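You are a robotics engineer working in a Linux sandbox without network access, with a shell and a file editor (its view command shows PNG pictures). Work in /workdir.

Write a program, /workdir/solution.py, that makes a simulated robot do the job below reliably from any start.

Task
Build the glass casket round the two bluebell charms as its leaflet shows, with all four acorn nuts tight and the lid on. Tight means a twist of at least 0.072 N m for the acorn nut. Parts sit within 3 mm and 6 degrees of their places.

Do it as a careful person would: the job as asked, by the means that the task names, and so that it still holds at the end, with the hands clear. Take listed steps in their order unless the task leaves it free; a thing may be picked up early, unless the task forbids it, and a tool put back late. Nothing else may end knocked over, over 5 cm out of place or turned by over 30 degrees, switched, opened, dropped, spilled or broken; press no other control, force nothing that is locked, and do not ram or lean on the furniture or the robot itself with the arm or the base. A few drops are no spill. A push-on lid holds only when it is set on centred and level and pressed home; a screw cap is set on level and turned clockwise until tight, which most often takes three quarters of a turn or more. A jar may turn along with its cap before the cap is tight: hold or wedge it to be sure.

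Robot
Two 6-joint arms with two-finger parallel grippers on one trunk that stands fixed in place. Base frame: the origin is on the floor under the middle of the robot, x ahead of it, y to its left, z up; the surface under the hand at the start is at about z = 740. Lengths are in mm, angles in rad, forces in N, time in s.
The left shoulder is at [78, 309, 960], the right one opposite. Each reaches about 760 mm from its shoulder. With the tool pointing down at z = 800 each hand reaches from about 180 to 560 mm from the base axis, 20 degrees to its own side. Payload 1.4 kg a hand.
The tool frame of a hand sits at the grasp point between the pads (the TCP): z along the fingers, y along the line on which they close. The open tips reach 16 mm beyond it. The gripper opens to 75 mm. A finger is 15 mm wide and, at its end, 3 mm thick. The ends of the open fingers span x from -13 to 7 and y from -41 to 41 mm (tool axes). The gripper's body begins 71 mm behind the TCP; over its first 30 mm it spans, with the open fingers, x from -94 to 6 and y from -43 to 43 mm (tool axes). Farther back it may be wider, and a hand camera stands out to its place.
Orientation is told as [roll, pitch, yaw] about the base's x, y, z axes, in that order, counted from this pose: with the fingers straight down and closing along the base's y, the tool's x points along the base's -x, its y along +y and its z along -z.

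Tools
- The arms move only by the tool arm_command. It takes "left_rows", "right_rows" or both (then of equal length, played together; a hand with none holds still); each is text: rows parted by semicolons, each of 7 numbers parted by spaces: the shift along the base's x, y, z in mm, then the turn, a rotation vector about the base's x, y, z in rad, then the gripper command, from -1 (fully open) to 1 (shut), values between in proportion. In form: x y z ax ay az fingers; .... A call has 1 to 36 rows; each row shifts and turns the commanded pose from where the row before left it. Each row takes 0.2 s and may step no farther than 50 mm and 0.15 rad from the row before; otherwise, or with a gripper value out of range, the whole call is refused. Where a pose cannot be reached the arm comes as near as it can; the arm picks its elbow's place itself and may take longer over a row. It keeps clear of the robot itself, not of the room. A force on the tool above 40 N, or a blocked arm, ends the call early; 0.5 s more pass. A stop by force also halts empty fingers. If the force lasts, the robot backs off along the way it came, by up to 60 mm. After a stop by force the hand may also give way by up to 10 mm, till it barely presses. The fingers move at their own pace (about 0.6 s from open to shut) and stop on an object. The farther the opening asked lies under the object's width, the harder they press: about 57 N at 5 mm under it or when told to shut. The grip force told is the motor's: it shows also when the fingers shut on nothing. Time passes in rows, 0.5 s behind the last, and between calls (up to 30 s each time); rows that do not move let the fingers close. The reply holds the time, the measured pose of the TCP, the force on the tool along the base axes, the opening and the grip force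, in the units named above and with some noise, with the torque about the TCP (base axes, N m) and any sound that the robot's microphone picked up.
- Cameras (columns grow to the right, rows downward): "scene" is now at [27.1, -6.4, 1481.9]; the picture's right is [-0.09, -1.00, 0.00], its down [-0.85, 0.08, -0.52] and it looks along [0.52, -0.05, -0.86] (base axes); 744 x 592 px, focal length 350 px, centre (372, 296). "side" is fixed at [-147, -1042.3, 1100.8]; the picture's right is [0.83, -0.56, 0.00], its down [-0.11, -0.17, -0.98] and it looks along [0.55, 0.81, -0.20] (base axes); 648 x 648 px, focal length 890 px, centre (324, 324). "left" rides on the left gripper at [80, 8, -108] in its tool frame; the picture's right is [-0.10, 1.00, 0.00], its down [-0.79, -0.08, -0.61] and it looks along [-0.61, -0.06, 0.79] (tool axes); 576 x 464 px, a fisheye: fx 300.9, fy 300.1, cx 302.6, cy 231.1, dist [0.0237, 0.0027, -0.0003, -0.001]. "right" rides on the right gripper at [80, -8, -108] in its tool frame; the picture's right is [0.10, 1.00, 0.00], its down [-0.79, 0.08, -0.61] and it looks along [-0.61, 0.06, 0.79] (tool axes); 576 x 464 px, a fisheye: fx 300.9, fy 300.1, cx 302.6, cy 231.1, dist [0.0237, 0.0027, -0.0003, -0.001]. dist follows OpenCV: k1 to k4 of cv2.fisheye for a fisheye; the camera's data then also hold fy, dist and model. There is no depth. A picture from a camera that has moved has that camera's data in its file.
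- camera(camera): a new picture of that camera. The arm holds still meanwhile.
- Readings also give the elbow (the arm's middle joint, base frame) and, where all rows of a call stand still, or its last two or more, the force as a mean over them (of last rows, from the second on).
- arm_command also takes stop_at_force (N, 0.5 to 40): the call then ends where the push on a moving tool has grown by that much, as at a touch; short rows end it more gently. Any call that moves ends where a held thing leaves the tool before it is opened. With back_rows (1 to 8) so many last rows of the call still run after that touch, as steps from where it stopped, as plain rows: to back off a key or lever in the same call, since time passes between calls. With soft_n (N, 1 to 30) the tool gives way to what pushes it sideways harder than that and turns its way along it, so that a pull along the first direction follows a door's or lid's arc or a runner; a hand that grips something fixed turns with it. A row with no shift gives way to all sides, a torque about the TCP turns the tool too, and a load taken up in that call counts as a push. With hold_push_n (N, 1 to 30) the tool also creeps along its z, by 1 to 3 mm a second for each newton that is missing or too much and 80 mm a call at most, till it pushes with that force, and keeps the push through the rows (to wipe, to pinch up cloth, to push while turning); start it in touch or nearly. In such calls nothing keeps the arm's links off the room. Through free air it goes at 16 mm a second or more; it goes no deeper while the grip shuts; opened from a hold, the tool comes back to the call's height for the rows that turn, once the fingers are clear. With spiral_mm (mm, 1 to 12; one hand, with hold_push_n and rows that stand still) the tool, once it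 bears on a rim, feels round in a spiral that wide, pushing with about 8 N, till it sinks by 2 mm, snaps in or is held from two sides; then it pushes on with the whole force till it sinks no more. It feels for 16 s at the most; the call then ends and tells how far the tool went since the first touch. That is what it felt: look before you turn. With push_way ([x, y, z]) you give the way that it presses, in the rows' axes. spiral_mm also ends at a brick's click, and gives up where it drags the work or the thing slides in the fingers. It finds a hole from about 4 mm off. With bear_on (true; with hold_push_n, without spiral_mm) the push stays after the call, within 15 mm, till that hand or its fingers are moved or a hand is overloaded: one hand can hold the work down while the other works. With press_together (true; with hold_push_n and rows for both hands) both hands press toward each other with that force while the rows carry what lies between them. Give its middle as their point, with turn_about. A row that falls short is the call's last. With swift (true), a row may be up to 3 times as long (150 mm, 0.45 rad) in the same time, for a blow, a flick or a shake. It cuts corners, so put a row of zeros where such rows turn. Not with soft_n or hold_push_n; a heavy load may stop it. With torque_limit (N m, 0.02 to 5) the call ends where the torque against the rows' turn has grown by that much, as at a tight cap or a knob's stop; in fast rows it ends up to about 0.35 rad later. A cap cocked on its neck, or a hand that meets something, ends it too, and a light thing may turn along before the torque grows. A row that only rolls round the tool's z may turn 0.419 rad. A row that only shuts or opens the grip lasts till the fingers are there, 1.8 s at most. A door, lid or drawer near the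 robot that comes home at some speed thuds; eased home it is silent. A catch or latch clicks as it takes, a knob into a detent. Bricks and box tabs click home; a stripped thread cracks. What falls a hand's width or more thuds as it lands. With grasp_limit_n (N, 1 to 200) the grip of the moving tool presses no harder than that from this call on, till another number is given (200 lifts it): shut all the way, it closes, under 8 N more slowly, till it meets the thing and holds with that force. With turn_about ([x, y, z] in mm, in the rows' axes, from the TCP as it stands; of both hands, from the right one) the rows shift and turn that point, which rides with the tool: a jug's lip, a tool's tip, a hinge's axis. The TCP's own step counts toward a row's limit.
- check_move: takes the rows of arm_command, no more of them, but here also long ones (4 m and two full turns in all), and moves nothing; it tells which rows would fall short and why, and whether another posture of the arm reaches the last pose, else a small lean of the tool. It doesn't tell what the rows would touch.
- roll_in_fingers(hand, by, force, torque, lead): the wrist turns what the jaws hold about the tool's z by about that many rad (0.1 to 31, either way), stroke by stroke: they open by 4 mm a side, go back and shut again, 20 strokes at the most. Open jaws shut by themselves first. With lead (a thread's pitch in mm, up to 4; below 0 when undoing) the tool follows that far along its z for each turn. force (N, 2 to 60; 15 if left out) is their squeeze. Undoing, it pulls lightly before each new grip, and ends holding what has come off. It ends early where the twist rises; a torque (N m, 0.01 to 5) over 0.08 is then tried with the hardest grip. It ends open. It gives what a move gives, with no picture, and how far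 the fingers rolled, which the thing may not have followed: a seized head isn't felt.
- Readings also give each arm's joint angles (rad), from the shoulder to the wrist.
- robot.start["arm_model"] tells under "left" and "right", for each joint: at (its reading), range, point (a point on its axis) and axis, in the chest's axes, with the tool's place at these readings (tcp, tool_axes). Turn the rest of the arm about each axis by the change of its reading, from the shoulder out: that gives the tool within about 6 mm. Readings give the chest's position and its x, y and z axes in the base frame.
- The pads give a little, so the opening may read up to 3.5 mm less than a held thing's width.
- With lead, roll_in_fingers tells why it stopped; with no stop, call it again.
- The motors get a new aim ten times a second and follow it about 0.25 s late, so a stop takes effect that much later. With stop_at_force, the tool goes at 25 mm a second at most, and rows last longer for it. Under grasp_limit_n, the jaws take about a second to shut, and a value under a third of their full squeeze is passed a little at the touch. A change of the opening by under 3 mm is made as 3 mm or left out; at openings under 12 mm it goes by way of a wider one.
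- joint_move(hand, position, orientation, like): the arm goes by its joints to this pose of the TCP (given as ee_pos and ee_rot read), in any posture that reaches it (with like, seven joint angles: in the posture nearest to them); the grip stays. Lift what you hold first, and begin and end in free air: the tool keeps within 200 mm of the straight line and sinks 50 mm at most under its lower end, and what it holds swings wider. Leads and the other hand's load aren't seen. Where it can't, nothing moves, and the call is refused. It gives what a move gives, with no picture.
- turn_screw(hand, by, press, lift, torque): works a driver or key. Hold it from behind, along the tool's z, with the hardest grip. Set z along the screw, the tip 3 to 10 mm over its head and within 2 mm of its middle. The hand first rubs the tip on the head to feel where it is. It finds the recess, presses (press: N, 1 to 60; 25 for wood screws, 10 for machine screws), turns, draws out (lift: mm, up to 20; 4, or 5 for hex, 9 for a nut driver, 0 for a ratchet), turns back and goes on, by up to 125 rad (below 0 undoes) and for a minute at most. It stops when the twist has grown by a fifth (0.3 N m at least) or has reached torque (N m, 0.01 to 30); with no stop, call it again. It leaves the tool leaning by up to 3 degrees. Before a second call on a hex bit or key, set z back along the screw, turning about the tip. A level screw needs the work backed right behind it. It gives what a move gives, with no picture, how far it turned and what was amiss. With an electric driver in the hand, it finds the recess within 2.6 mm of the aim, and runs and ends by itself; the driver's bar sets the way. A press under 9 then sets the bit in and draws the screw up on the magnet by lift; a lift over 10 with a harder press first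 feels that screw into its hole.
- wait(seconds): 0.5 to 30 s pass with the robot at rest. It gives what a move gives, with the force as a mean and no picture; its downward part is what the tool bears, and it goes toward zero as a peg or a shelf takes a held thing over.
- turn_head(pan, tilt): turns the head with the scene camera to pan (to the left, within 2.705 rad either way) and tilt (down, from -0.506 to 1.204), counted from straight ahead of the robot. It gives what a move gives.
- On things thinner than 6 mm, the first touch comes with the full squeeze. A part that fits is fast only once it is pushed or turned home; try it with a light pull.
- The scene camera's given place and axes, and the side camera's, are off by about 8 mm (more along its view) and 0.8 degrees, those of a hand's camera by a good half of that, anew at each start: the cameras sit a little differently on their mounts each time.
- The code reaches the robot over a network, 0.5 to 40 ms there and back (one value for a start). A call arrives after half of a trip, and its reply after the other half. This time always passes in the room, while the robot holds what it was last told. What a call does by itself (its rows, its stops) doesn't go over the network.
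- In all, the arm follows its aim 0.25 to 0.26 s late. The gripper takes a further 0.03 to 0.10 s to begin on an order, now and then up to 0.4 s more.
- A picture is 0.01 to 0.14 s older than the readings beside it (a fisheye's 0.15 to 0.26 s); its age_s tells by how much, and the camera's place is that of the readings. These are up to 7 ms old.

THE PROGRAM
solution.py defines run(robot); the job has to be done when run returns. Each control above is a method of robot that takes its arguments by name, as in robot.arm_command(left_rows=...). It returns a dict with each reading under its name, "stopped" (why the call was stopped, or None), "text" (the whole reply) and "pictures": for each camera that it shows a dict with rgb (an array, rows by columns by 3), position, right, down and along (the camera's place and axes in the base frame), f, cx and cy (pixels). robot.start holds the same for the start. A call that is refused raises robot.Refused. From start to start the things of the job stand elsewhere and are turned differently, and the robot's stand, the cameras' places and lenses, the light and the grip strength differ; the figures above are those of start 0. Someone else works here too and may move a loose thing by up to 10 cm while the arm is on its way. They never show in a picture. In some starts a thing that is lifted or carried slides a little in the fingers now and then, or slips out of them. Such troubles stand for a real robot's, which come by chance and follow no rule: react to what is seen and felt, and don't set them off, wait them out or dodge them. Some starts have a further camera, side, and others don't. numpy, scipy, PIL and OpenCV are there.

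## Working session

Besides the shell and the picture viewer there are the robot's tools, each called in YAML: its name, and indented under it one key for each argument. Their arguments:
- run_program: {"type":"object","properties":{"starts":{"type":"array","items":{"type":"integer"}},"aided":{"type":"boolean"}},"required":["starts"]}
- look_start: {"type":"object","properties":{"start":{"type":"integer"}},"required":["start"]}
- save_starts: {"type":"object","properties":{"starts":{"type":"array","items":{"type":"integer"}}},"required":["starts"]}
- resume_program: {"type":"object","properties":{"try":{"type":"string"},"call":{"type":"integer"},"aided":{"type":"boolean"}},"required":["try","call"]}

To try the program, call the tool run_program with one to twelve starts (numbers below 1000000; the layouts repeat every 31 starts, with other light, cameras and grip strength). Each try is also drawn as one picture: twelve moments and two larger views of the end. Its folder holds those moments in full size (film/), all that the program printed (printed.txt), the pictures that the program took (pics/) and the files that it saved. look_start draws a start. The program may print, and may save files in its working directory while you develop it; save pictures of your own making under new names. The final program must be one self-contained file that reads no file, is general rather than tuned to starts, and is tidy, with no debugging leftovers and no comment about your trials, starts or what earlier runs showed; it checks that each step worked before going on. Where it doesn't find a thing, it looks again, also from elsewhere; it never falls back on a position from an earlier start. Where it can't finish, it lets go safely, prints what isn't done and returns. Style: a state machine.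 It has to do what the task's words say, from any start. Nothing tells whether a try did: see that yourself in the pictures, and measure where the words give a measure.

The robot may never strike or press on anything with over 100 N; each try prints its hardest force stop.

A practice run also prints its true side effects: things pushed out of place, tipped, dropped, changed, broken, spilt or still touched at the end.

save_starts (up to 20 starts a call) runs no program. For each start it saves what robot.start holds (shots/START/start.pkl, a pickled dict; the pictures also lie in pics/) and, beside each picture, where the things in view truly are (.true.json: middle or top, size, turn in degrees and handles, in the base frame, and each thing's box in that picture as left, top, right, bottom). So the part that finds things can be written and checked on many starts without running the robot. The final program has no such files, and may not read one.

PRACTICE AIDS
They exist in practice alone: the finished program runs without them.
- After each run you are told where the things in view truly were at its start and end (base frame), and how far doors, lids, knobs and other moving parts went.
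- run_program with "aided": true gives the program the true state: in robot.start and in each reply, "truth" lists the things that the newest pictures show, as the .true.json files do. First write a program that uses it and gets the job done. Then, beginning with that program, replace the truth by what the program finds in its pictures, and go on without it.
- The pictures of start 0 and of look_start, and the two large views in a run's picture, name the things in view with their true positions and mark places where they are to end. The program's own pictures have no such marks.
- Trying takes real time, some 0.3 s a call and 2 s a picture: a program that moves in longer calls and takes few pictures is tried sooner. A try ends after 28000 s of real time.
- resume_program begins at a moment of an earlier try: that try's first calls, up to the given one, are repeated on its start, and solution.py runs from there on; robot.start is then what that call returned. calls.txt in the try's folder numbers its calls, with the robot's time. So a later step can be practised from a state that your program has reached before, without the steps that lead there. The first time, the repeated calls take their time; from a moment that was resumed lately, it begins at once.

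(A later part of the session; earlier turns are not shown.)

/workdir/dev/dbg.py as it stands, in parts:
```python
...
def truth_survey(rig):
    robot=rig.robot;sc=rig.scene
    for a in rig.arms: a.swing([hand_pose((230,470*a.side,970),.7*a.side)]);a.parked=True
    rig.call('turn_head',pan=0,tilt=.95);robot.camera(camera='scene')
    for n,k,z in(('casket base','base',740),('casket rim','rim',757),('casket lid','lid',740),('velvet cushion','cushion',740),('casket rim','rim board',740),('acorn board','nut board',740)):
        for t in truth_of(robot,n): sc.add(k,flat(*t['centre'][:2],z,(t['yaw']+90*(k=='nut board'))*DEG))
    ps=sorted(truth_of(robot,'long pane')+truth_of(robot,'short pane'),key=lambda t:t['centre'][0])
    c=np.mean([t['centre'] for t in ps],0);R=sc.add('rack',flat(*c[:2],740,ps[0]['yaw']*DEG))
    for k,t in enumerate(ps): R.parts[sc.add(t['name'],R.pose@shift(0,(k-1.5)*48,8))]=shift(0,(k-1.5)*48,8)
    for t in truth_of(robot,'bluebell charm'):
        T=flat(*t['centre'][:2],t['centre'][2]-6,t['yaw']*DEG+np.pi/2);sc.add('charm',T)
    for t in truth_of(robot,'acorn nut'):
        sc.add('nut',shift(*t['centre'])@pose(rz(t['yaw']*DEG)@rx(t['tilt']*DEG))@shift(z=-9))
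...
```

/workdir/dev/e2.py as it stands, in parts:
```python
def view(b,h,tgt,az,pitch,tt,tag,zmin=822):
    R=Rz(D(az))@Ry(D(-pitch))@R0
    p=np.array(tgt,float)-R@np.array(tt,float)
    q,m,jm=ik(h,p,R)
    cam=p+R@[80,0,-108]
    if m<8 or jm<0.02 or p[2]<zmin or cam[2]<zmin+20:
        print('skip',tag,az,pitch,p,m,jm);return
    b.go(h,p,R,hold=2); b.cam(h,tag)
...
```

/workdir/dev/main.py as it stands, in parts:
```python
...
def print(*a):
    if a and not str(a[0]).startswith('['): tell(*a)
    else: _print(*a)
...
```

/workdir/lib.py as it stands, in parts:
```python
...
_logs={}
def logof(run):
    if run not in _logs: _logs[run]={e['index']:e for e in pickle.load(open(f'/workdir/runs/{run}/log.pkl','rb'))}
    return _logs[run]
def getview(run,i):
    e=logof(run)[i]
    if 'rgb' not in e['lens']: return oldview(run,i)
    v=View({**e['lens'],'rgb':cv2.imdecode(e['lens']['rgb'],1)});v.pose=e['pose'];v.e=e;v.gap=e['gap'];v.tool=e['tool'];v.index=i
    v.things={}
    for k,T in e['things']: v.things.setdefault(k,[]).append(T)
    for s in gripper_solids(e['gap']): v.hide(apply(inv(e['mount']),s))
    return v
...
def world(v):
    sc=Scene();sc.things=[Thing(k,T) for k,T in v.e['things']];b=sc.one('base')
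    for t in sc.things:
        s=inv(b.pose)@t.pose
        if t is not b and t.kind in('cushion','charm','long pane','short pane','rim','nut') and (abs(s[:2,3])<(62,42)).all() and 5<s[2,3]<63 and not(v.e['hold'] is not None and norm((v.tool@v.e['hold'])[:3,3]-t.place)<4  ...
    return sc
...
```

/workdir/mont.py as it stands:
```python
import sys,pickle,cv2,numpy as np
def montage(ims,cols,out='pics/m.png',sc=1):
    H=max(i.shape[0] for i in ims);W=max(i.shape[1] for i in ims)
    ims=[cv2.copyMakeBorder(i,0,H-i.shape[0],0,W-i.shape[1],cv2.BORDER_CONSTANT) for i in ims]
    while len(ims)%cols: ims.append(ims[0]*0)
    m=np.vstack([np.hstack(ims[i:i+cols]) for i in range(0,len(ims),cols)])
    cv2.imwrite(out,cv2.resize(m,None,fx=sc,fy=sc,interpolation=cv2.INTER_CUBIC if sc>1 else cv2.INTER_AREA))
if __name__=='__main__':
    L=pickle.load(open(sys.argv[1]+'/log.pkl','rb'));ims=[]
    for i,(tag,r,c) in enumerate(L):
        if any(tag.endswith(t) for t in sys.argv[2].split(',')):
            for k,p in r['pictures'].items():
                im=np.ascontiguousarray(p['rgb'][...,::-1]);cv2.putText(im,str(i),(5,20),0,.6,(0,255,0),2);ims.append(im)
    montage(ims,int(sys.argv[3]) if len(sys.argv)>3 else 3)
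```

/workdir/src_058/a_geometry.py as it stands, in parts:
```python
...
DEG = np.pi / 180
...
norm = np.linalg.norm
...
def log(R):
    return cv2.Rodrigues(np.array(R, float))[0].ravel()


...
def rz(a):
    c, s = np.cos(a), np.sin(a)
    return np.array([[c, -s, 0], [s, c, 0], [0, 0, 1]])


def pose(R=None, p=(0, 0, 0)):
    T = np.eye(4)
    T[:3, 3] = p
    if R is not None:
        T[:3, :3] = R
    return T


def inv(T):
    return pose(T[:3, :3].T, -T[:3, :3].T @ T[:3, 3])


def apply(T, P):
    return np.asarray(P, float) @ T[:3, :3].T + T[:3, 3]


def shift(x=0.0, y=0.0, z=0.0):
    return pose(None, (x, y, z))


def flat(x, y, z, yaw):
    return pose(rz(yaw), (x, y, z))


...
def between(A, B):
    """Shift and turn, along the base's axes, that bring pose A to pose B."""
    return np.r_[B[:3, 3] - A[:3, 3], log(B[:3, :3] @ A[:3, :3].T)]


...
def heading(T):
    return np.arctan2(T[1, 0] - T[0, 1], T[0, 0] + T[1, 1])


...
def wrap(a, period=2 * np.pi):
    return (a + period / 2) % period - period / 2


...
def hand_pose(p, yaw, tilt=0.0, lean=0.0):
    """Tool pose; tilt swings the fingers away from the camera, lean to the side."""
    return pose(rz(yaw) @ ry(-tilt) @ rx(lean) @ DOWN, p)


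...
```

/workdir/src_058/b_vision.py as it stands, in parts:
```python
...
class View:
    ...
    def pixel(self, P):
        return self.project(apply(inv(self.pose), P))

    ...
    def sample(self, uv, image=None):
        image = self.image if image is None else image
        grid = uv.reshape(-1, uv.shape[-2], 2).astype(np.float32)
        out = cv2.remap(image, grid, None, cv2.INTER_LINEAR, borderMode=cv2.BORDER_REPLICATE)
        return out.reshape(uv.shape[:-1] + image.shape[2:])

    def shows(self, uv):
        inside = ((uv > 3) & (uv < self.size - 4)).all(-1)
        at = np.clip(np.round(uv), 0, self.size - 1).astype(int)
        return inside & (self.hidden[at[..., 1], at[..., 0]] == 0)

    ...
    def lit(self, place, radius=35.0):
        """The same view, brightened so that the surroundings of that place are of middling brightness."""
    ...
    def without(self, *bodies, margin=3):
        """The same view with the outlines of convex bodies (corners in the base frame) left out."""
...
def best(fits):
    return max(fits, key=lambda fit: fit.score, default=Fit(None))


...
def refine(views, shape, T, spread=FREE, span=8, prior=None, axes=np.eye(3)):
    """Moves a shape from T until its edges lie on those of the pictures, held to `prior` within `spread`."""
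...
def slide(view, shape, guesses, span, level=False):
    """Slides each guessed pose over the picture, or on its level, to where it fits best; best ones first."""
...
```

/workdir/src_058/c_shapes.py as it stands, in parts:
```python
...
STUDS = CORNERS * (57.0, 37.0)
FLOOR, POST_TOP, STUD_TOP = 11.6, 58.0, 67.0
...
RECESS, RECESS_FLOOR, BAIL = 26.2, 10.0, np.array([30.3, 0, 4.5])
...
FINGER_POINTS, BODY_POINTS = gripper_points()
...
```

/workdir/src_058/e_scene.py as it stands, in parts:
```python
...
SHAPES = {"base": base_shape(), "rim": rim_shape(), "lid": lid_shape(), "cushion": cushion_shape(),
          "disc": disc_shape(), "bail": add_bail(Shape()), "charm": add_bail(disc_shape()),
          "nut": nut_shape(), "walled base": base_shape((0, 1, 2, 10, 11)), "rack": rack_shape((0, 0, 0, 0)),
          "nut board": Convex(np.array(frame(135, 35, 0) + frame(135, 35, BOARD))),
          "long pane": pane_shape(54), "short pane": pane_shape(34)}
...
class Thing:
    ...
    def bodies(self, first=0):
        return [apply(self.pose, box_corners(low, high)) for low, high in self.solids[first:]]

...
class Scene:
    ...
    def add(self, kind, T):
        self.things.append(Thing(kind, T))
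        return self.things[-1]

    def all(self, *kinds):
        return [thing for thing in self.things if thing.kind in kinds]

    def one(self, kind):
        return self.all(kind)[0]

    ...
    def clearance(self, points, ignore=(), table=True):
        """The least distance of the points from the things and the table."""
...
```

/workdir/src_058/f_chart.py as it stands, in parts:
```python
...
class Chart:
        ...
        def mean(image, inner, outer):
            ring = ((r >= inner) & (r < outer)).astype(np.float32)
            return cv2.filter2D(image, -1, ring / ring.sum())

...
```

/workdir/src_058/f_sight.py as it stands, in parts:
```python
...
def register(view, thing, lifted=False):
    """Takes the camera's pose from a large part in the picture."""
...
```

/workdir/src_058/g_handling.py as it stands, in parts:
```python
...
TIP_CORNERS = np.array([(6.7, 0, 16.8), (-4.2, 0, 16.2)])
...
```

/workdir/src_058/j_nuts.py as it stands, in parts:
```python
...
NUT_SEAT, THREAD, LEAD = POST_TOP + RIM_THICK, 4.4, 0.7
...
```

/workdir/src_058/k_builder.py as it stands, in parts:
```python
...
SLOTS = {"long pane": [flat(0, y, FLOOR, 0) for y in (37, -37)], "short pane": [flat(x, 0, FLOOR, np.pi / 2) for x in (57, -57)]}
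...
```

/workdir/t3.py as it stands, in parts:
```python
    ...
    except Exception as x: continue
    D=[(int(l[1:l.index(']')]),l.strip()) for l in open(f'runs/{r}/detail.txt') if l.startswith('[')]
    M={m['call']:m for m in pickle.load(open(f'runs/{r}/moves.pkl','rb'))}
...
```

View /workdir/pics/m.png

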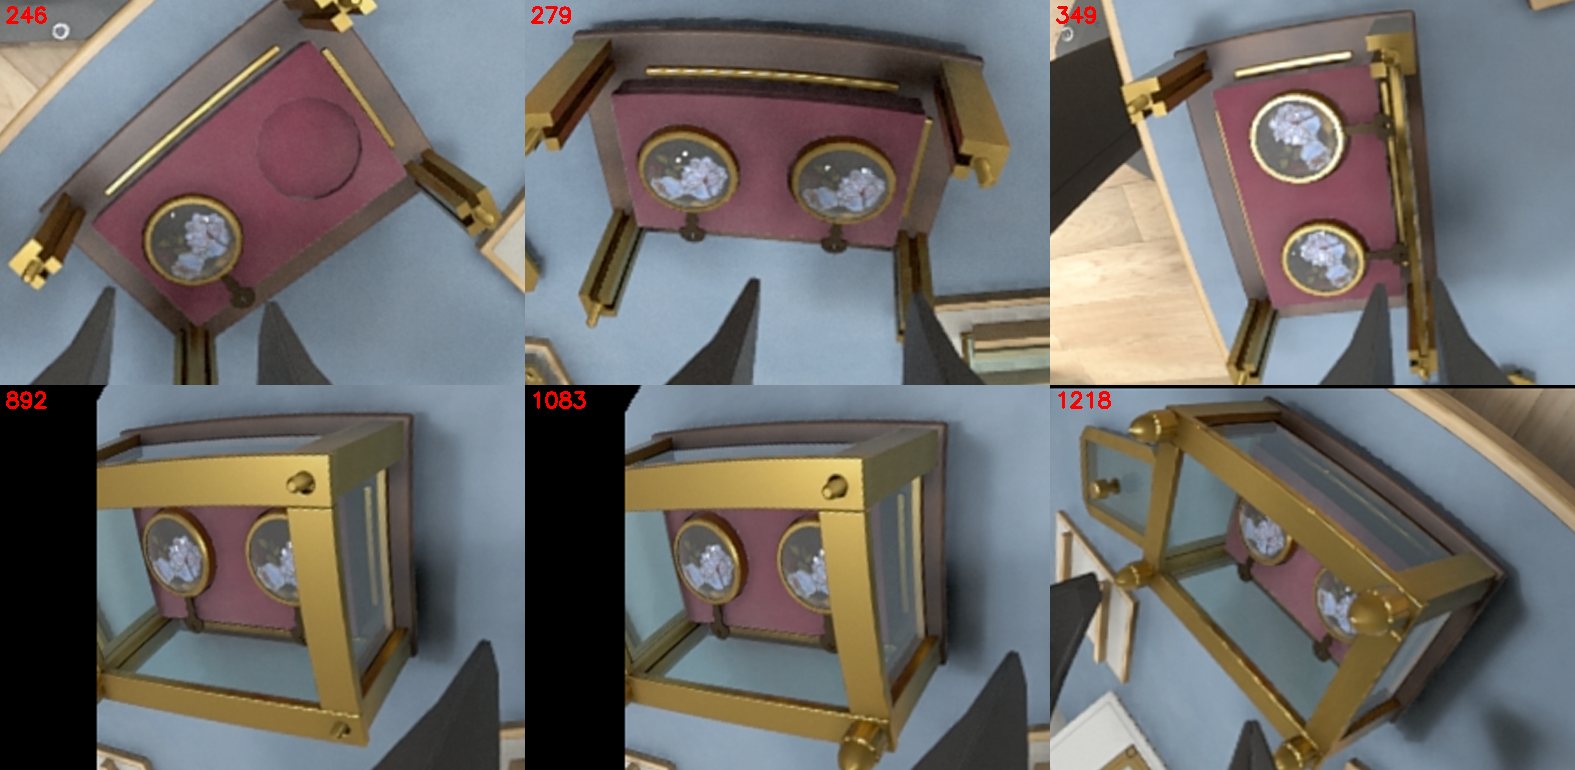

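```bash
cd /workdir; sed -n 133,135p src/a_geometry.py; grep -n "def hand_points" -A8 src/c_shapes.py; grep -n "^FINGER_INNER\|^FINGER_OUTER" -A1 src/c_shapes.py; cat > t9.py <<'EOF'
from lib import *
sc=Scene();b=sc.add('base',np.eye(4));sc.add('rim',shift(z=POST_TOP))
for k,ss in SLOTS.items():
    for s in ss: sc.add(k,s)
for s in STUDS: sc.add('nut',flat(*s,NUT_SEAT,0))
other=sc.add('charm',flat(-RECESS,0,FLOOR+10,np.pi/2))
C=flat(RECESS,-.7,FLOOR+10,np.pi/2)
# dense finger points
F=[]
for z in np.arange(16,-66,-1.5):
    rear=np.interp(-z,(-16,-2,34,50,62),(-4.5,-17,-50,-72,-94));thick=np.interp(-z,(-16,12,30,50,64),(2.8,7.7,15.4,23.6,26))
    F+=[(x,y,z) for x in np.linspace(rear,6.8,12) for y in(.2,thick)]
F=np.array(F)
res=[]
for op in (39,):
  pts=np.vstack([(F+(0,op/2,0))*(1,s,1) for s in(1,-1)]+[BODY_POINTS])
  for yaw in np.arange(0,360,7.5):
    bst=(-99,)
    for tilt in np.arange(-40,41,5):
      for lean in(-6,-3,0,3,6):
        for off in(-3,0,3):
          T=hand_pose((0,0,0),yaw*DEG,tilt*DEG,lean*DEG)
          T[:3,3]=C[:3,3]+(0,0,5)-T[:3,:3]@(1+off,0,13.5)
          P=apply(T,pts);P[:,2]+=FLOOR+12-P[:,2].min()
          r=sc.clearance(P,[b,other],table=False)
          if r>bst[0]: bst=(round(r,1),tilt,lean,off)
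    print(op,yaw,bst)
EOF
python3 t9.py
```

```text
JOINT_LOW = np.array([-2.583, -1.535, 0.035, -1.535, 0.035, -2.059])
JOINT_HIGH = np.array([3.019, 2.059, 3.054, 1.535, 3.106, 2.059])
UPPER_ARM, FOREARM, WRIST = 264.0, np.array([245.0, 0, 60]), 74.0
195:def hand_points(gap):
196-    finger = FINGER_POINTS + (0, gap / 2, 0)
197-    return np.vstack([finger, finger * (1, -1, 1), BODY_POINTS])
123:FINGER_INNER = np.array([(5.78, 0.19, 15.71), (-4.23, 0.2, 15.88), (-16.82, 0.22, 2.19), (-49.52, 2.44, -33.7)])
124:FINGER_OUTER = np.array([(6.71, 2.53, 16.95), (6.77, 7.67, -11.6), (6.85, 15.44, -30.44),
125-                         (6.67, 23.58, -49.58), (3.13, 26.12, -64.26)])
39 0.0 (np.float64(-1.0), np.int64(15), 0, 0)
39 7.5 (np.float64(-0.6), np.int64(20), -3, 3)
39 15.0 (np.float64(-0.9), np.int64(25), -6, 0)
39 22.5 (np.float64(-1.4), np.int64(30), -6, 3)
39 30.0 (np.float64(-1.4), np.int64(25), -6, 3)
39 37.5 (np.float64(-1.4), np.int64(30), -6, 3)
39 45.0 (np.float64(-1.4), np.int64(30), -6, 3)
39 52.5 (np.float64(-1.4), np.int64(30), -6, 3)
39 60.0 (np.float64(-1.3), np.int64(30), -6, 3)
39 67.5 (np.float64(-1.3), np.int64(25), -6, -3)
39 75.0 (np.float64(-0.8), np.int64(30), -6, 0)
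39 82.5 (np.float64(-0.1), np.int64(35), -6, 3)
39 90.0 (np.float64(-0.7), np.int64(5), -6, -3)
39 97.5 (np.float64(-1.5), np.int64(15), -6, 3)
39 105.0 (np.float64(-1.5), np.int64(20), -6, 0)
39 112.5 (np.float64(-1.4), np.int64(5), -3, 0)
39 120.0 (np.float64(-1.4), np.int64(5), -3, -3)
39 127.5 (np.float64(-1.5), np.int64(15), -6, 3)
39 135.0 (np.float64(-1.5), np.int64(15), -3, 0)
39 142.5 (np.float64(-1.6), np.int64(20), -6, 3)
39 150.0 (np.float64(-1.4), np.int64(0), -3, -3)
39 157.5 (np.float64(-1.3), np.int64(0), -3, 3)
39 165.0 (np.float64(-1.3), np.int64(20), 3, 3)
39 172.5 (np.float64(-0.3), np.int64(15), 3, 0)
39 180.0 (np.float64(-0.9), np.int64(0), 0, 3)
39 187.5 (np.float64(-0.8), np.int64(15), 0, 3)
39 195.0 (np.float64(-1.3), np.int64(0), 3, 3)
39 202.5 (np.float64(-1.3), np.int64(0), 3, 0)
39 210.0 (np.float64(-1.6), np.int64(35), 0, 3)
39 217.5 (np.float64(-1.6), np.int64(20), 6, 3)
39 225.0 (np.float64(-1.5), np.int64(15), 3, -3)
39 232.5 (np.float64(-1.6), np.int64(20), 6, 3)
39 240.0 (np.float64(-1.5), np.int64(5), 3, -3)
39 247.5 (np.float64(-1.5), np.int64(20), 6, 0)
39 255.0 (np.float64(-1.5), np.int64(20), 6, 0)
39 262.5 (np.float64(-1.5), np.int64(15), 6, 3)
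39 270.0 (np.float64(-0.8), np.int64(10), 6, 0)
39 277.5 (np.float64(-0.1), np.int64(35), 6, 0)
39 285.0 (np.float64(-0.8), np.int64(35), 6, 3)
39 292.5 (np.float64(-1.1), np.int64(30), 6, 0)
39 300.0 (np.float64(-1.2), np.int64(25), 6, -3)
39 307.5 (np.float64(-1.3), np.int64(30), 6, 3)
39 315.0 (np.float64(-1.4), np.int64(30), 6, 0)
39 322.5 (np.float64(-1.4), np.int64(30), 6, 0)
39 330.0 (np.float64(-1.4), np.int64(25), 6, 0)
39 337.5 (np.float64(-1.4), np.int64(30), 6, -3)
39 345.0 (np.float64(-1.0), np.int64(30), 6, 0)
39 352.5 (np.float64(-0.9), np.int64(20), 3, -3)
```

```bash
cd /workdir; sed -n 1,104p src/b_vision.py; sed -n 200,270p src/b_vision.py; cat dev/main.py; ls runs | grep -c .; ls runs | grep "^05[5-8]\|^048"; ls runs/055_start203/*.pkl
```

```text
# ---------------------------------------------------------------- pictures

class View:
    """A picture with its lens and the camera's pose."""

    def __init__(self, picture):
        self.picture, self.rgb = picture, picture["rgb"]
        self.focal = np.array([picture["f"], picture.get("fy", picture["f"])])
        self.centre = np.array([picture["cx"], picture["cy"]])
        self.dist = picture.get("dist")
        axes = np.array([picture["right"], picture["down"], picture["along"]], float).T
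        self.pose = pose(rot(log(axes)), picture["position"])
        self.size = np.array(self.rgb.shape[1::-1])
        self.image = cv2.GaussianBlur(self.rgb.astype(np.float32), (0, 0), 0.6)
        self.hidden, self.maps = np.zeros(self.rgb.shape[:2], np.uint8), None
        if self.dist is not None:
            self.hidden[norm(np.indices(self.size).T - self.centre, axis=2) > 1.06 * self.focal[0]] = 1

    def _stretch(self, angle):
        t, k = np.minimum(angle * angle, 2.5), self.dist
        return 1 + t * (k[0] + t * (k[1] + t * (k[2] + t * k[3])))

    def project(self, P):
        """Pixels of points that are given in the camera's frame."""
        if self.dist is None:
            scale = 1 / np.maximum(P[..., 2], 1e-3)
        else:
            r = np.maximum(np.hypot(P[..., 0], P[..., 1]), 1e-9)
            angle = np.arctan2(r, P[..., 2])
            scale = angle * self._stretch(angle) / r
        return self.centre + self.focal * P[..., :2] * scale[..., None]

    def pixel(self, P):
        return self.project(apply(inv(self.pose), P))

    def ray(self, uv):
        xy = (np.asarray(uv, float) - self.centre) / self.focal
        r = np.maximum(norm(xy, axis=-1, keepdims=True), 1e-9)
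        angle = np.arctan(r) if self.dist is None else r
        if self.dist is not None:
            for _ in range(8):
                angle = r / self._stretch(angle)
        return np.concatenate([xy / r * np.sin(angle), np.cos(angle)], -1)

    def on_level(self, uv, z):
        d = self.ray(uv) @ self.pose[:3, :3].T
        return self.pose[:3, 3] + d * (z - self.pose[2, 3]) / d[..., 2:]

    def sample(self, uv, image=None):
        image = self.image if image is None else image
        grid = uv.reshape(-1, uv.shape[-2], 2).astype(np.float32)
        out = cv2.remap(image, grid, None, cv2.INTER_LINEAR, borderMode=cv2.BORDER_REPLICATE)
        return out.reshape(uv.shape[:-1] + image.shape[2:])

    def shows(self, uv):
        inside = ((uv > 3) & (uv < self.size - 4)).all(-1)
        at = np.clip(np.round(uv), 0, self.size - 1).astype(int)
        return inside & (self.hidden[at[..., 1], at[..., 0]] == 0)

    def hide(self, P, margin=3):
        """Marks the outline of a convex body (corners in the camera's frame) as not to be used."""
        ahead, behind = P[P[:, 2] >= 5], P[P[:, 2] < 5]
        if not len(ahead):
            return
        P = np.vstack([ahead] + [a + (b - a) * (a[2] - 5) / (a[2] - b[2]) for a in ahead for b in behind])
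        corners = P[cv2.convexHull((100 * P[:, :2] / P[:, 2:]).astype(np.float32), returnPoints=False).ravel()]
        corners, steps = corners / norm(corners, axis=1)[:, None], np.linspace(0, 1, 12)[:-1, None]
        edge = corners[:, None] * (1 - steps) + np.roll(corners, -1, 0)[:, None] * steps
        outline = np.round(self.project(edge.reshape(-1, 3))).astype(np.int32)
        cv2.fillPoly(self.hidden, [outline], 1)
        cv2.polylines(self.hidden, [outline], True, 1, 2 * margin + 1)

    def brass(self, gain=200):
        """The same view, showing only how yellow each pixel is."""
        return self.showing(gain * (self.image[..., 1] - self.image[..., 2]) / (self.image.sum(2) + 6))

    def showing(self, grey):
        view = copy.copy(self)
        view.image, view.maps = np.repeat(grey[..., None], 3, 2), None
        return view

    def lit(self, place, radius=35.0):
        """The same view, brightened so that the surroundings of that place are of middling brightness."""
        a = np.arange(60) * 2.4
        uv = self.pixel(place + radius * np.sqrt(a / a[-1])[:, None] * np.c_[np.cos(a), np.sin(a), 0 * a])
        uv, view = uv[self.shows(uv)], copy.copy(self)
        if len(uv):
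            gain = np.clip(130 / (np.median(self.sample(uv[None]).mean(2)) + 1), 1, 4)
            view.image, view.maps = self.image * np.float32(gain), None
        return view

    def without(self, *bodies, margin=3):
        """The same view with the outlines of convex bodies (corners in the base frame) left out."""
        view = copy.copy(self)
        view.hidden, view.maps = self.hidden.copy(), None
        for body in bodies:
            view.hide(apply(inv(self.pose), body), margin)
        return view


# ---------------------------------------------------------------- edge models



def edge_pixels(view, shape, T):
    """Usable edge points of a shape at pose T, with their pixels, tangents and normals."""
    points, tangents = shape.edges(apply(inv(T), view.pose[:3, 3]))
    seen = inv(view.pose) @ T
    uv = view.project(apply(seen, points))
    along = view.project(apply(seen, points + 0.2 * tangents)) - uv
    length = norm(along, axis=1)
    keep = view.shows(uv) & (length * norm(seen[:3, 3]) > 12)
    along = along[keep] / length[keep, None]
    return points[keep], uv[keep], along, np.c_[-along[:, 1], along[:, 0]]


def nearest_edges(view, uv, along, normal, span, sigma):
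    """Offset along the normal, and weight, of the likeliest colour step near each pixel."""
    offsets = np.arange(-span - 1.5, span + 1.51, 0.5)
    grid = uv[:, None] + offsets[None, :, None] * normal[:, None]
    profile = sum(view.sample(grid + s * along[:, None]) for s in (-1, 0, 1)) / 3
    step = norm(profile[:, 2:] - profile[:, :-2], axis=2)
    mid, offsets = step[:, 1:-1], offsets[2:-2]
    peak = (mid >= step[:, :-2]) & (mid > step[:, 2:])
    merit = peak * mid / (mid + 15) * np.exp(-0.5 * (offsets / sigma) ** 2)
    i, j = np.arange(len(uv)), merit.argmax(1)
    a, b, c = step[i, j], step[i, j + 1], step[i, j + 2]
    found = (merit[i, j] > 0) & (b > 4)
    return found * (offsets[j] + 0.25 * (a - c) / np.minimum(a - 2 * b + c, -1e-6)), found * b / (b + 15)


class Fit:
    """A shape's pose, how well it fits, on how many points, and how sure it is."""

    def __init__(self, T, score=0.0, count=0, information=None):
        self.pose, self.score, self.count, self.information = T, score, count, information


def best(fits):
    return max(fits, key=lambda fit: fit.score, default=Fit(None))


FREE = (20, 20, 20, 0.15, 0.15, 0.15)


def refine(views, shape, T, spread=FREE, span=8, prior=None, axes=np.eye(3)):
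    """Moves a shape from T until its edges lie on those of the pictures, held to `prior` within `spread`."""
    prior, axes = T if prior is None else prior, np.kron(np.eye(2), axes)
    stiffness = axes @ np.diag(1 / np.square(spread)) @ axes.T
    steps = np.diag([0.01] * 3 + [1e-4] * 3)
    for reach, sigma in ((8, 6), (6, 4), (4, 3), (3, 2), (2, 1.5), (2, 1), (2, 1)):
        if reach > span:
            continue
        matches = []
        for view in views:
            points, uv, along, normal = edge_pixels(view, shape, T)
            if len(points) >= 12:
                offset, strength = nearest_edges(view, uv, along, normal, reach, sigma)
                matches.append((view, points, uv + offset[:, None] * normal, normal, strength, offset))
        if not matches:
            return Fit(T)
        strength, offset = (np.concatenate([match[i] for match in matches]) for i in (4, 5))
        for _ in range(2):
            trials = [T] + [moved(T, step) for step in steps]
            miss = np.hstack([((view.pixel(np.array([apply(A, points) for A in trials])) - target) * normal).sum(2)
                              for view, points, target, normal, _, _ in matches])
            J = (miss[1:] - miss[0]).T / steps.diagonal()
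            weight = strength / (1 + (miss[0] / (0.4 * sigma)) ** 2) / (0.5 * sigma) ** 2
            information = J.T @ (J * weight[:, None])
            pull = J.T @ (weight * miss[0]) + stiffness @ between(prior, T)
            T = moved(T, -np.linalg.solve(information + stiffness, pull))
    return Fit(T, (strength * np.exp(-0.5 * (offset / 0.6) ** 2)).mean(), len(offset), information)

STOP_AT=globals().get('STOP_AT');START_AT=globals().get('START_AT')
_print=print
def print(*a):
    if a and not str(a[0]).startswith('['): tell(*a)
    else: _print(*a)
@guarded
def run(robot):
    if robot.start['time']>0: w,state=restore(robot);state=START_AT or state;w.setbacks=0
    else: w,state=Builder(robot),'survey';pickle.dump(robot.last_truth,open('truth0.pkl','wb'))
    t0=time.time()
    while state is not None and state!=STOP_AT:
        say('STATE',state,round(time.time()-t0),getattr(w,'reply',{}).get('time'))
        state=w.step(state)
        checkpoint('%04d_%s'%(CALLS[0],state),(w,state))
        if w.setbacks>MAXSET: break
    tell('END',state,'setbacks',w.setbacks,'tight',len(w.tight),'seated',sum(t.seated for t in w.scene.things))
154
048_start155
048_start157
048_start158
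048_start159
048_start161
048_start163
048_start164
048_start165
048_start166
048_start177
048_start179
048_start185
055_start188
055_start198
055_start199
055_start201
055_start202
055_start203
055_start205
055_start206
055_start208
055_start211
055_start212
055_start213
056_start203
057_start203
058_start203
runs/055_start203/ck_0045_find_parts.pkl
runs/055_start203/ck_0076_place_base.pkl
runs/055_start203/ck_0093_place_base.pkl
runs/055_start203/ck_0118_fit_cushion.pkl
runs/055_start203/ck_0118_place_base.pkl
runs/055_start203/ck_0193_fit_charms.pkl
runs/055_start203/ck_0247_fit_charms.pkl
runs/055_start203/ck_0319_fit_charms.pkl
runs/055_start203/ck_0319_fit_panes.pkl
runs/055_start203/ck_0386_fit_panes.pkl
runs/055_start203/ck_0421_fit_panes.pkl
runs/055_start203/ck_0460_fit_panes.pkl
runs/055_start203/ck_0520_fit_panes.pkl
runs/055_start203/ck_0520_fit_rim.pkl
runs/055_start203/ck_0520_gather_nuts.pkl
runs/055_start203/ck_0520_return_rack.pkl
runs/055_start203/ck_0583_fit_nuts.pkl
runs/055_start203/ck_0640_fit_nuts.pkl
runs/055_start203/ck_0750_recover.pkl
runs/055_start203/ck_0758_check_parts.pkl
runs/055_start203/ck_0758_fit_charms.pkl
runs/055_start203/ck_0758_fit_cushion.pkl
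runs/055_start203/ck_0758_fit_nuts.pkl
runs/055_start203/ck_0758_fit_panes.pkl
runs/055_start203/ck_0758_fit_rim.pkl
runs/055_start203/ck_0758_gather_nuts.pkl
runs/055_start203/ck_0758_return_rack.pkl
runs/055_start203/ck_0760_recover.pkl
runs/055_start203/ck_0803_recover.pkl
runs/055_start203/ck_0845_recover.pkl
runs/055_start203/ck_0887_recover.pkl
runs/055_start203/ck_0930_recover.pkl
runs/055_start203/ck_0972_recover.pkl
runs/055_start203/ck_1014_recover.pkl
runs/055_start203/ck_1056_recover.pkl
runs/055_start203/ck_1098_recover.pkl
runs/055_start203/ck_1140_give_up.pkl
runs/055_start203/log.pkl
runs/055_start203/moves.pkl
runs/055_start203/truth0.pkl
```

```bash
cd /workdir; cat > t9.py <<'EOF'
from lib import *
import lib,re
def neck(view,T,turns):
    spots=np.array([[(r,y,BAIL[2]) for r in np.linspace(20,25,5)] for y in(-4.6,-3.6,-.8,0,.8,3.6,4.6)])
    uv=view.pixel(np.array([apply(T@pose(rz(a)),spots) for a in turns]))
    red=np.log(view.sample(uv)[...,0]+8)
    ridge=np.minimum(red[:,:2].mean(1),red[:,5:].mean(1))-red[:,2:5].mean(1)
    return (np.clip(ridge,-.3,1)*view.shows(uv).all(1)).mean(1)
rows=[]
for r in sys.argv[1:]:
    L=logof(r);idx=sorted(L)
    for l in open(f'runs/{r}/detail.txt'):
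        if 'inspect charm' not in l: continue
        c=int(l[1:l.index(']')]);ii=[i for i in idx if i<=c][-2:]
        vs=[getview(r,i) for i in ii];sc=world(vs[-1]);b=sc.one('base')
        tr=L[ii[-1]]['truth'];tb=[t for t in tr if t['name']=='casket base']
        if not tb: continue
        B=flat(*tb[0]['centre'][:2],740,tb[0]['yaw']*DEG);B=min([B,B@pose(rz(np.pi))],key=lambda A:abs(between(A,b.pose)[5]))
        try:
            for v in vs: register(v,b)
        except Lost: continue
        for ch,s in b.parts.items():
            if ch.kind!='charm': continue
            tc=[t for t in tr if t['name']=='bluebell charm' and norm((apply(inv(B),t['centre'])-apply(s,(0,0,0)))[:2])<16]
            if not tc: continue
            ty=wrap(tc[0]['yaw']*DEG+np.pi/2-heading(B))/DEG
            ws=[v.lit(ch.place).without(*b.bodies(1),margin=1) for v in vs]
            f=best(refine(ws,SHAPES['disc'],T,(3,3,2,.05,.05,.001),6) for T in [ch.pose]+slide(ws[0],SHAPES['disc'],[ch.pose],16,True))
            turns=np.arange(-180,180)*DEG;m=np.array([neck(w,f.pose,turns) for w in ws]);t=m.sum(0);k=t.argmax()
            far=abs(wrap(turns-turns[k]))>.3
            T=f.pose@pose(rz(turns[k]));g=refine(ws,SHAPES['charm'],T,(.5,.5,.5,.02,.02,.03),2)
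            print(r[-3:],c,'true %.1f tilt %.0f'%(ty,tc[0]['tilt']),'neck %.1f refined %.1f'%tuple(wrap(heading(inv(b.pose)@A)-ty*DEG)/DEG for A in(T,g.pose)),m[:,k],'rival %.2f'%t[far].max(),'%.2f'%f.score)
    lib._logs.clear()
EOF
export OMP_NUM_THREADS=1; python3 t9.py 055_start188 055_start198 055_start199 055_start201 055_start202 055_start203 > a.txt & python3 t9.py 055_start205 055_start206 055_start208 055_start211 055_start212 055_start213 > b.txt; wait; cat a.txt b.txt
```

```text
Traceback (most recent call last):
Traceback (most recent call last):
  File "/workdir/t9.py", line 20, in <module>
    for v in vs: register(v,b)
                 ~~~~~~~~^^^^^
  File "/workdir/t9.py", line 20, in <module>
    for v in vs: register(v,b)
                 ~~~~~~~~^^^^^
  File "/workdir/src/f_sight.py", line 76, in register
    standing, free = fit_standing(past_load(view), thing.shape, thing.pose, 8)
                                  ~~~~~~~~~^^^^^^
  File "/workdir/src/f_sight.py", line 76, in register
    standing, free = fit_standing(past_load(view), thing.shape, thing.pose, 8)
                                  ~~~~~~~~~^^^^^^
  File "/workdir/src/f_sight.py", line 37, in past_load
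    return view if view.arm.held is None else view.without(*view.arm.held.bodies())
                   ^^^^^^^^
  File "/workdir/src/f_sight.py", line 37, in past_load
    return view if view.arm.held is None else view.without(*view.arm.held.bodies())
                   ^^^^^^^^
AttributeError: 'View' object has no attribute 'arm'
AttributeError: 'View' object has no attribute 'arm'
```

```bash
cd /workdir; sed -i 's/v.index=i$/v.index=i;v.arm=type("A",(),dict(held=None))/' lib.py; export OMP_NUM_THREADS=1; python3 t9.py 055_start188 055_start198 055_start199 055_start201 055_start202 055_start203 > a.txt & python3 t9.py 055_start205 055_start206 055_start208 055_start211 055_start212 055_start213 > b.txt; wait; cat a.txt b.txt
```

```text
188 256 true 90.0 tilt 0 neck 0.0 refined -0.1 [0.32 0.17] rival 0.02 0.57
188 410 true 90.0 tilt 0 neck -1.1 refined -0.3 [0.22 0.07] rival 0.03 0.59
188 410 true 94.0 tilt 5 neck -1.0 refined -0.9 [0.53 0.2 ] rival 0.05 0.67
188 464 true 90.0 tilt 0 neck -0.1 refined 0.5 [0.46 0.06] rival 0.01 0.55
188 464 true 91.0 tilt 0 neck -2.0 refined -1.0 [0.36 0.23] rival 0.03 0.60
198 216 true -90.0 tilt 0 neck -0.0 refined 0.1 [0.26 0.32] rival 0.03 0.56
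198 362 true -90.0 tilt 0 neck -2.0 refined -0.4 [0.32 0.66] rival 0.00 0.49
198 362 true -91.0 tilt 5 neck -1.0 refined -0.4 [0.29 0.77] rival 0.03 0.49
198 414 true -90.0 tilt 0 neck -3.0 refined -1.9 [0.38 0.16] rival 0.04 0.55
198 414 true -90.0 tilt 0 neck -1.0 refined -0.3 [0.31 0.25] rival 0.04 0.54
199 199 true 89.0 tilt 0 neck 1.0 refined -0.2 [0.41 0.08] rival 0.02 0.63
199 228 true 89.0 tilt 0 neck -0.3 refined 0.8 [0.37 0.18] rival 0.03 0.49
199 228 true 90.0 tilt 5 neck 4.0 refined 4.0 [0.07 0.05] rival 0.07 0.49
199 261 true 89.0 tilt 0 neck -0.4 refined 0.7 [0.44 0.  ] rival 0.05 0.49
199 261 true 90.0 tilt 0 neck -1.0 refined 0.3 [0.5  0.25] rival 0.02 0.59
201 210 true 90.0 tilt 5 neck -1.0 refined -0.7 [0.39 0.11] rival 0.07 0.55
201 276 true 91.0 tilt 5 neck -2.0 refined -1.2 [0.27 0.15] rival 0.07 0.61
201 358 true 91.0 tilt 7 neck -1.0 refined -0.9 [0.48 0.04] rival 0.05 0.65
201 385 true 89.0 tilt 0 neck -1.0 refined -0.6 [0.27 0.29] rival 0.08 0.58
201 424 true 89.0 tilt 0 neck -1.6 refined -1.1 [0.37 0.15] rival 0.04 0.55
201 424 true 91.0 tilt 0 neck 1.0 refined -0.2 [0.26 0.2 ] rival 0.04 0.59
202 225 true -90.0 tilt 0 neck -0.0 refined 0.1 [0.31 0.2 ] rival 0.01 0.61
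202 262 true -90.0 tilt 0 neck -0.9 refined -0.3 [0.41 0.19] rival 0.06 0.58
202 262 true -90.0 tilt 0 neck -0.0 refined 0.3 [0.25 0.22] rival 0.01 0.57
203 247 true -91.0 tilt 0 neck 1.0 refined -0.2 [0.29 0.06] rival 0.05 0.55
203 319 true -90.0 tilt 0 neck 1.0 refined 0.0 [0.2  0.33] rival 0.07 0.62
203 319 true -91.0 tilt 0 neck 3.4 refined 0.8 [0.21 0.19] rival 0.11 0.69
205 200 true -89.0 tilt 0 neck 0.0 refined -0.5 [0.32 0.3 ] rival 0.02 0.61
205 324 true -90.0 tilt 5 neck -1.0 refined -0.2 [0.29 0.8 ] rival 0.02 0.55
205 324 true -89.0 tilt 0 neck -2.6 refined -0.4 [0.39 0.45] rival 0.02 0.59
205 354 true -90.0 tilt 0 neck -0.0 refined 0.3 [0.41 0.88] rival 0.08 0.60
205 354 true -89.0 tilt 0 neck -1.5 refined -0.5 [0.38 0.63] rival 0.04 0.55
206 250 true 90.0 tilt 0 neck -0.0 refined -0.0 [0.19 0.73] rival 0.02 0.54
206 275 true 89.0 tilt 0 neck 0.0 refined 0.4 [0.48 0.41] rival 0.03 0.55
206 346 true 89.0 tilt 0 neck -0.6 refined 0.6 [0.01 0.45] rival 0.06 0.61
206 346 true 90.0 tilt 0 neck 0.0 refined -0.0 [0.23 0.37] rival 0.07 0.61
208 246 true 89.0 tilt 0 neck -1.0 refined -0.2 [0.25 0.18] rival 0.05 0.63
208 314 true 90.0 tilt 0 neck -1.0 refined -0.2 [0.29 0.18] rival 0.07 0.62
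208 314 true 89.0 tilt 0 neck -1.1 refined -0.2 [0.36 0.16] rival 0.04 0.64
211 217 true -90.0 tilt 5 neck -0.0 refined 0.2 [0.28 0.15] rival 0.02 0.58
211 257 true -89.0 tilt 0 neck 1.0 refined 0.2 [0.46 0.28] rival 0.03 0.53
211 375 true -89.0 tilt 0 neck 0.0 refined 0.9 [0.35 0.65] rival 0.06 0.50
211 375 true -90.0 tilt 0 neck -1.0 refined -0.0 [0.22 0.38] rival 0.01 0.62
211 407 true -88.0 tilt 0 neck -2.0 refined -0.1 [0.34 0.8 ] rival 0.02 0.55
211 407 true -89.0 tilt 0 neck -1.0 refined 0.5 [0.2  0.94] rival 0.02 0.56
212 220 true 89.0 tilt 0 neck 0.0 refined -0.0 [0.65 0.34] rival 0.02 0.57
212 348 true 89.0 tilt 0 neck -0.0 refined -0.6 [0.47 0.7 ] rival 0.01 0.56
212 348 true 89.0 tilt 0 neck 1.9 refined 0.8 [0.   0.26] rival 0.02 0.57
213 191 true -89.0 tilt 0 neck -0.0 refined -0.6 [0.28 0.22] rival 0.01 0.60
213 306 true -90.0 tilt 0 neck -0.1 refined 0.6 [0.21 0.72] rival 0.07 0.58
213 306 true -89.0 tilt 0 neck 0.4 refined 1.6 [0.35 0.3 ] rival 0.06 0.50
```

```bash
cd /workdir; cat > t10.py <<'EOF'
from lib import *
F=[]
for z in np.arange(16.5,-66,-1.):
    rear=np.interp(-z,(-16,-2,34,50,62),(-4.3,-17,-50,-72,-94));thick=np.interp(-z,(-16,12,30,50,64),(2.8,7.7,15.4,23.6,26))
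    F+=[(x,y,z) for x in np.linspace(rear,6.8,16) for y in(.2,thick)]
F=np.array(F)
def pts(op): return np.vstack([(F+(0,op/2,0))*(1,s,1) for s in(1,-1)])
# frame: x along bail, origin disc centre on the cushion top; casket: y_out = +y
def room(P):
    z=P[:,2];x=P[:,0]-.7;y=abs(P[:,1])+RECESS
    pane=np.where(z<34.4,np.minimum(35.5-abs(x),55.5-y),99).min()
    d=np.minimum(31-abs(x),51-y);dz=np.maximum(np.maximum(34.4-z,z-38.4),0)
    rim=np.hypot(np.maximum(d,0),dz)+np.minimum(d,0)*(dz==0)
    return pane,rim.min()
def disc(P):
    r=np.hypot(P[:,0],P[:,1]);return np.maximum(r-17,P[:,2]-5.75-4*np.clip(1-(r/15)**2,0,1)).min()
for yaw,tilts in((180,np.arange(-20,1,4)),(165,np.arange(-24,1,4)),(0,np.arange(36,57,4))):
  for tilt in tilts:
    for front in(30,32,33.5):
        T=hand_pose((0,0,0),yaw*DEG,tilt*DEG);tip=apply(T,TIP_CORNERS)
        T[:3,3]=(front-tip[:,0].max(),-tip[:,1].mean(),-tip[:,2].min())
        P=apply(T,pts(20));Q=apply(T,pts(6))
        low=Q[(Q[:,2]<3.5)]
        print(yaw,tilt,front,'pane %.1f rim %.1f'%room(P),'disc open %.1f shut %.1f'%(disc(P),disc(Q)),'span %.1f %.1f'%(low[:,0].min(),low[:,0].max()),'body',apply(T,BODY_POINTS)[:,2].min().round())
EOF
python3 t10.py
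```

```text
180 -20 30 pane -14.8 rim -34.0 disc open -1.5 shut -3.0 span 14.0 30.0 body 51.0
180 -20 32 pane -12.8 rim -32.0 disc open -0.9 shut -2.0 span 16.0 32.0 body 51.0
180 -20 33.5 pane -11.3 rim -30.5 disc open -0.2 shut -1.5 span 17.5 33.5 body 51.0
180 -16 30 pane -0.8 rim -15.4 disc open -1.0 shut -2.6 span 14.0 30.0 body 59.0
180 -16 32 pane 1.2 rim -13.4 disc open -0.3 shut -1.7 span 16.0 32.0 body 59.0
180 -16 33.5 pane 2.7 rim -11.9 disc open 0.4 shut -1.0 span 17.5 33.5 body 59.0
180 -12 30 pane 5.4 rim -4.1 disc open -0.4 shut -2.3 span 15.2 30.0 body 67.0
180 -12 32 pane 4.2 rim -2.1 disc open 0.3 shut -1.2 span 17.2 32.0 body 67.0
180 -12 33.5 pane 2.7 rim -1.6 disc open 0.6 shut -0.4 span 18.7 33.5 body 67.0
180 -8 30 pane 6.1 rim 0.2 disc open -0.2 shut -1.8 span 15.4 30.1 body 74.0
180 -8 32 pane 4.1 rim 0.2 disc open 0.5 shut -0.8 span 17.4 32.1 body 74.0
180 -8 33.5 pane 2.6 rim 0.2 disc open 0.9 shut 0.1 span 18.9 33.6 body 74.0
180 -4 30 pane 6.1 rim 1.4 disc open 0.0 shut -1.4 span 15.6 30.1 body 81.0
180 -4 32 pane 4.1 rim 1.4 disc open 0.8 shut -0.4 span 17.6 32.1 body 81.0
180 -4 33.5 pane 2.6 rim 0.5 disc open 1.4 shut 0.4 span 19.1 33.6 body 81.0
180 0 30 pane 6.1 rim 1.6 disc open 0.6 shut -0.9 span 16.7 30.1 body 88.0
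180 0 32 pane 4.1 rim -0.4 disc open 1.6 shut 0.2 span 18.7 32.1 body 88.0
180 0 33.5 pane 2.6 rim -1.9 disc open 2.5 shut 0.8 span 20.2 33.6 body 88.0
165 -24 30 pane -57.1 rim -70.2 disc open -3.7 shut -4.0 span 11.7 29.5 body 43.0
165 -24 32 pane -55.1 rim -68.2 disc open -3.0 shut -3.1 span 13.7 31.5 body 43.0
165 -24 33.5 pane -53.6 rim -66.7 disc open -2.4 shut -2.5 span 15.2 33.0 body 43.0
165 -20 30 pane -19.7 rim -39.4 disc open -3.3 shut -3.6 span 12.9 31.5 body 51.0
165 -20 32 pane -18.3 rim -37.4 disc open -2.4 shut -2.6 span 14.9 33.5 body 51.0
165 -20 33.5 pane -18.3 rim -35.9 disc open -1.7 shut -1.8 span 16.4 35.0 body 51.0
165 -16 30 pane -11.4 rim -21.3 disc open -3.0 shut -3.2 span 12.9 31.5 body 59.0
165 -16 32 pane -11.4 rim -21.3 disc open -1.9 shut -2.1 span 14.9 33.5 body 59.0
165 -16 33.5 pane -11.4 rim -21.3 disc open -1.1 shut -1.4 span 16.4 35.0 body 59.0
165 -12 30 pane -7.3 rim -16.0 disc open -2.5 shut -2.8 span 14.1 31.5 body 67.0
165 -12 32 pane -7.3 rim -16.0 disc open -1.4 shut -1.6 span 16.1 33.5 body 67.0
165 -12 33.5 pane -7.3 rim -16.0 disc open -1.0 shut -1.2 span 17.6 35.0 body 67.0
165 -8 30 pane -4.7 rim -11.9 disc open -2.1 shut -2.4 span 14.2 31.6 body 74.0
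165 -8 32 pane -4.7 rim -11.9 disc open -1.1 shut -1.4 span 16.2 33.6 body 74.0
165 -8 33.5 pane -4.7 rim -11.9 disc open -0.7 shut -0.8 span 17.7 35.1 body 74.0
165 -4 30 pane -2.0 rim -9.2 disc open -1.6 shut -2.1 span 14.4 31.6 body 81.0
165 -4 32 pane -2.0 rim -9.2 disc open -0.8 shut -1.1 span 16.4 33.6 body 81.0
165 -4 33.5 pane -2.0 rim -9.2 disc open -0.4 shut -0.4 span 17.9 35.1 body 81.0
165 0 30 pane 0.6 rim -6.5 disc open -1.4 shut -1.4 span 15.6 31.7 body 88.0
165 0 32 pane -1.1 rim -6.5 disc open -0.4 shut -0.4 span 17.6 33.7 body 88.0
165 0 33.5 pane -2.6 rim -7.5 disc open 0.6 shut 0.6 span 19.1 35.2 body 88.0
0 36 30 pane 3.3 rim -1.6 disc open 2.0 shut 0.5 span 18.9 25.5 body 44.0
0 36 32 pane 1.3 rim -3.6 disc open 3.2 shut 1.7 span 20.9 27.5 body 44.0
0 36 33.5 pane -0.2 rim -5.1 disc open 4.0 shut 2.5 span 22.4 29.0 body 44.0
0 40 30 pane 5.0 rim -1.6 disc open 2.0 shut 0.5 span 19.2 25.7 body 34.0
0 40 32 pane 3.2 rim -1.6 disc open 2.8 shut 1.3 span 21.2 27.7 body 34.0
0 40 33.5 pane 1.7 rim -3.0 disc open 3.6 shut 2.1 span 22.7 29.2 body 34.0
0 44 30 pane 3.7 rim -3.3 disc open 1.6 shut 0.2 span 19.5 25.5 body 25.0
0 44 32 pane 3.7 rim -3.3 disc open 2.5 shut 1.3 span 21.5 27.5 body 25.0
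0 44 33.5 pane 2.4 rim -3.3 disc open 3.2 shut 2.1 span 23.0 29.0 body 25.0
0 48 30 pane 2.1 rim -4.9 disc open 1.5 shut 0.2 span 19.1 25.8 body 15.0
0 48 32 pane 2.1 rim -4.9 disc open 2.4 shut 1.1 span 21.1 27.8 body 15.0
0 48 33.5 pane 2.1 rim -4.9 disc open 3.1 shut 1.7 span 22.6 29.3 body 15.0
0 52 30 pane 0.4 rim -7.0 disc open 1.1 shut -0.1 span 19.5 25.7 body 5.0
0 52 32 pane 0.4 rim -7.0 disc open 2.0 shut 0.9 span 21.5 27.7 body 5.0
0 52 33.5 pane 0.4 rim -7.0 disc open 2.6 shut 1.6 span 23.0 29.2 body 5.0
0 56 30 pane -2.0 rim -9.1 disc open 1.0 shut -0.1 span 19.1 26.2 body -7.0
0 56 32 pane -2.0 rim -9.1 disc open 1.6 shut 0.5 span 21.1 28.2 body -7.0
0 56 33.5 pane -2.0 rim -9.1 disc open 2.2 shut 1.0 span 22.6 29.7 body -7.0
```

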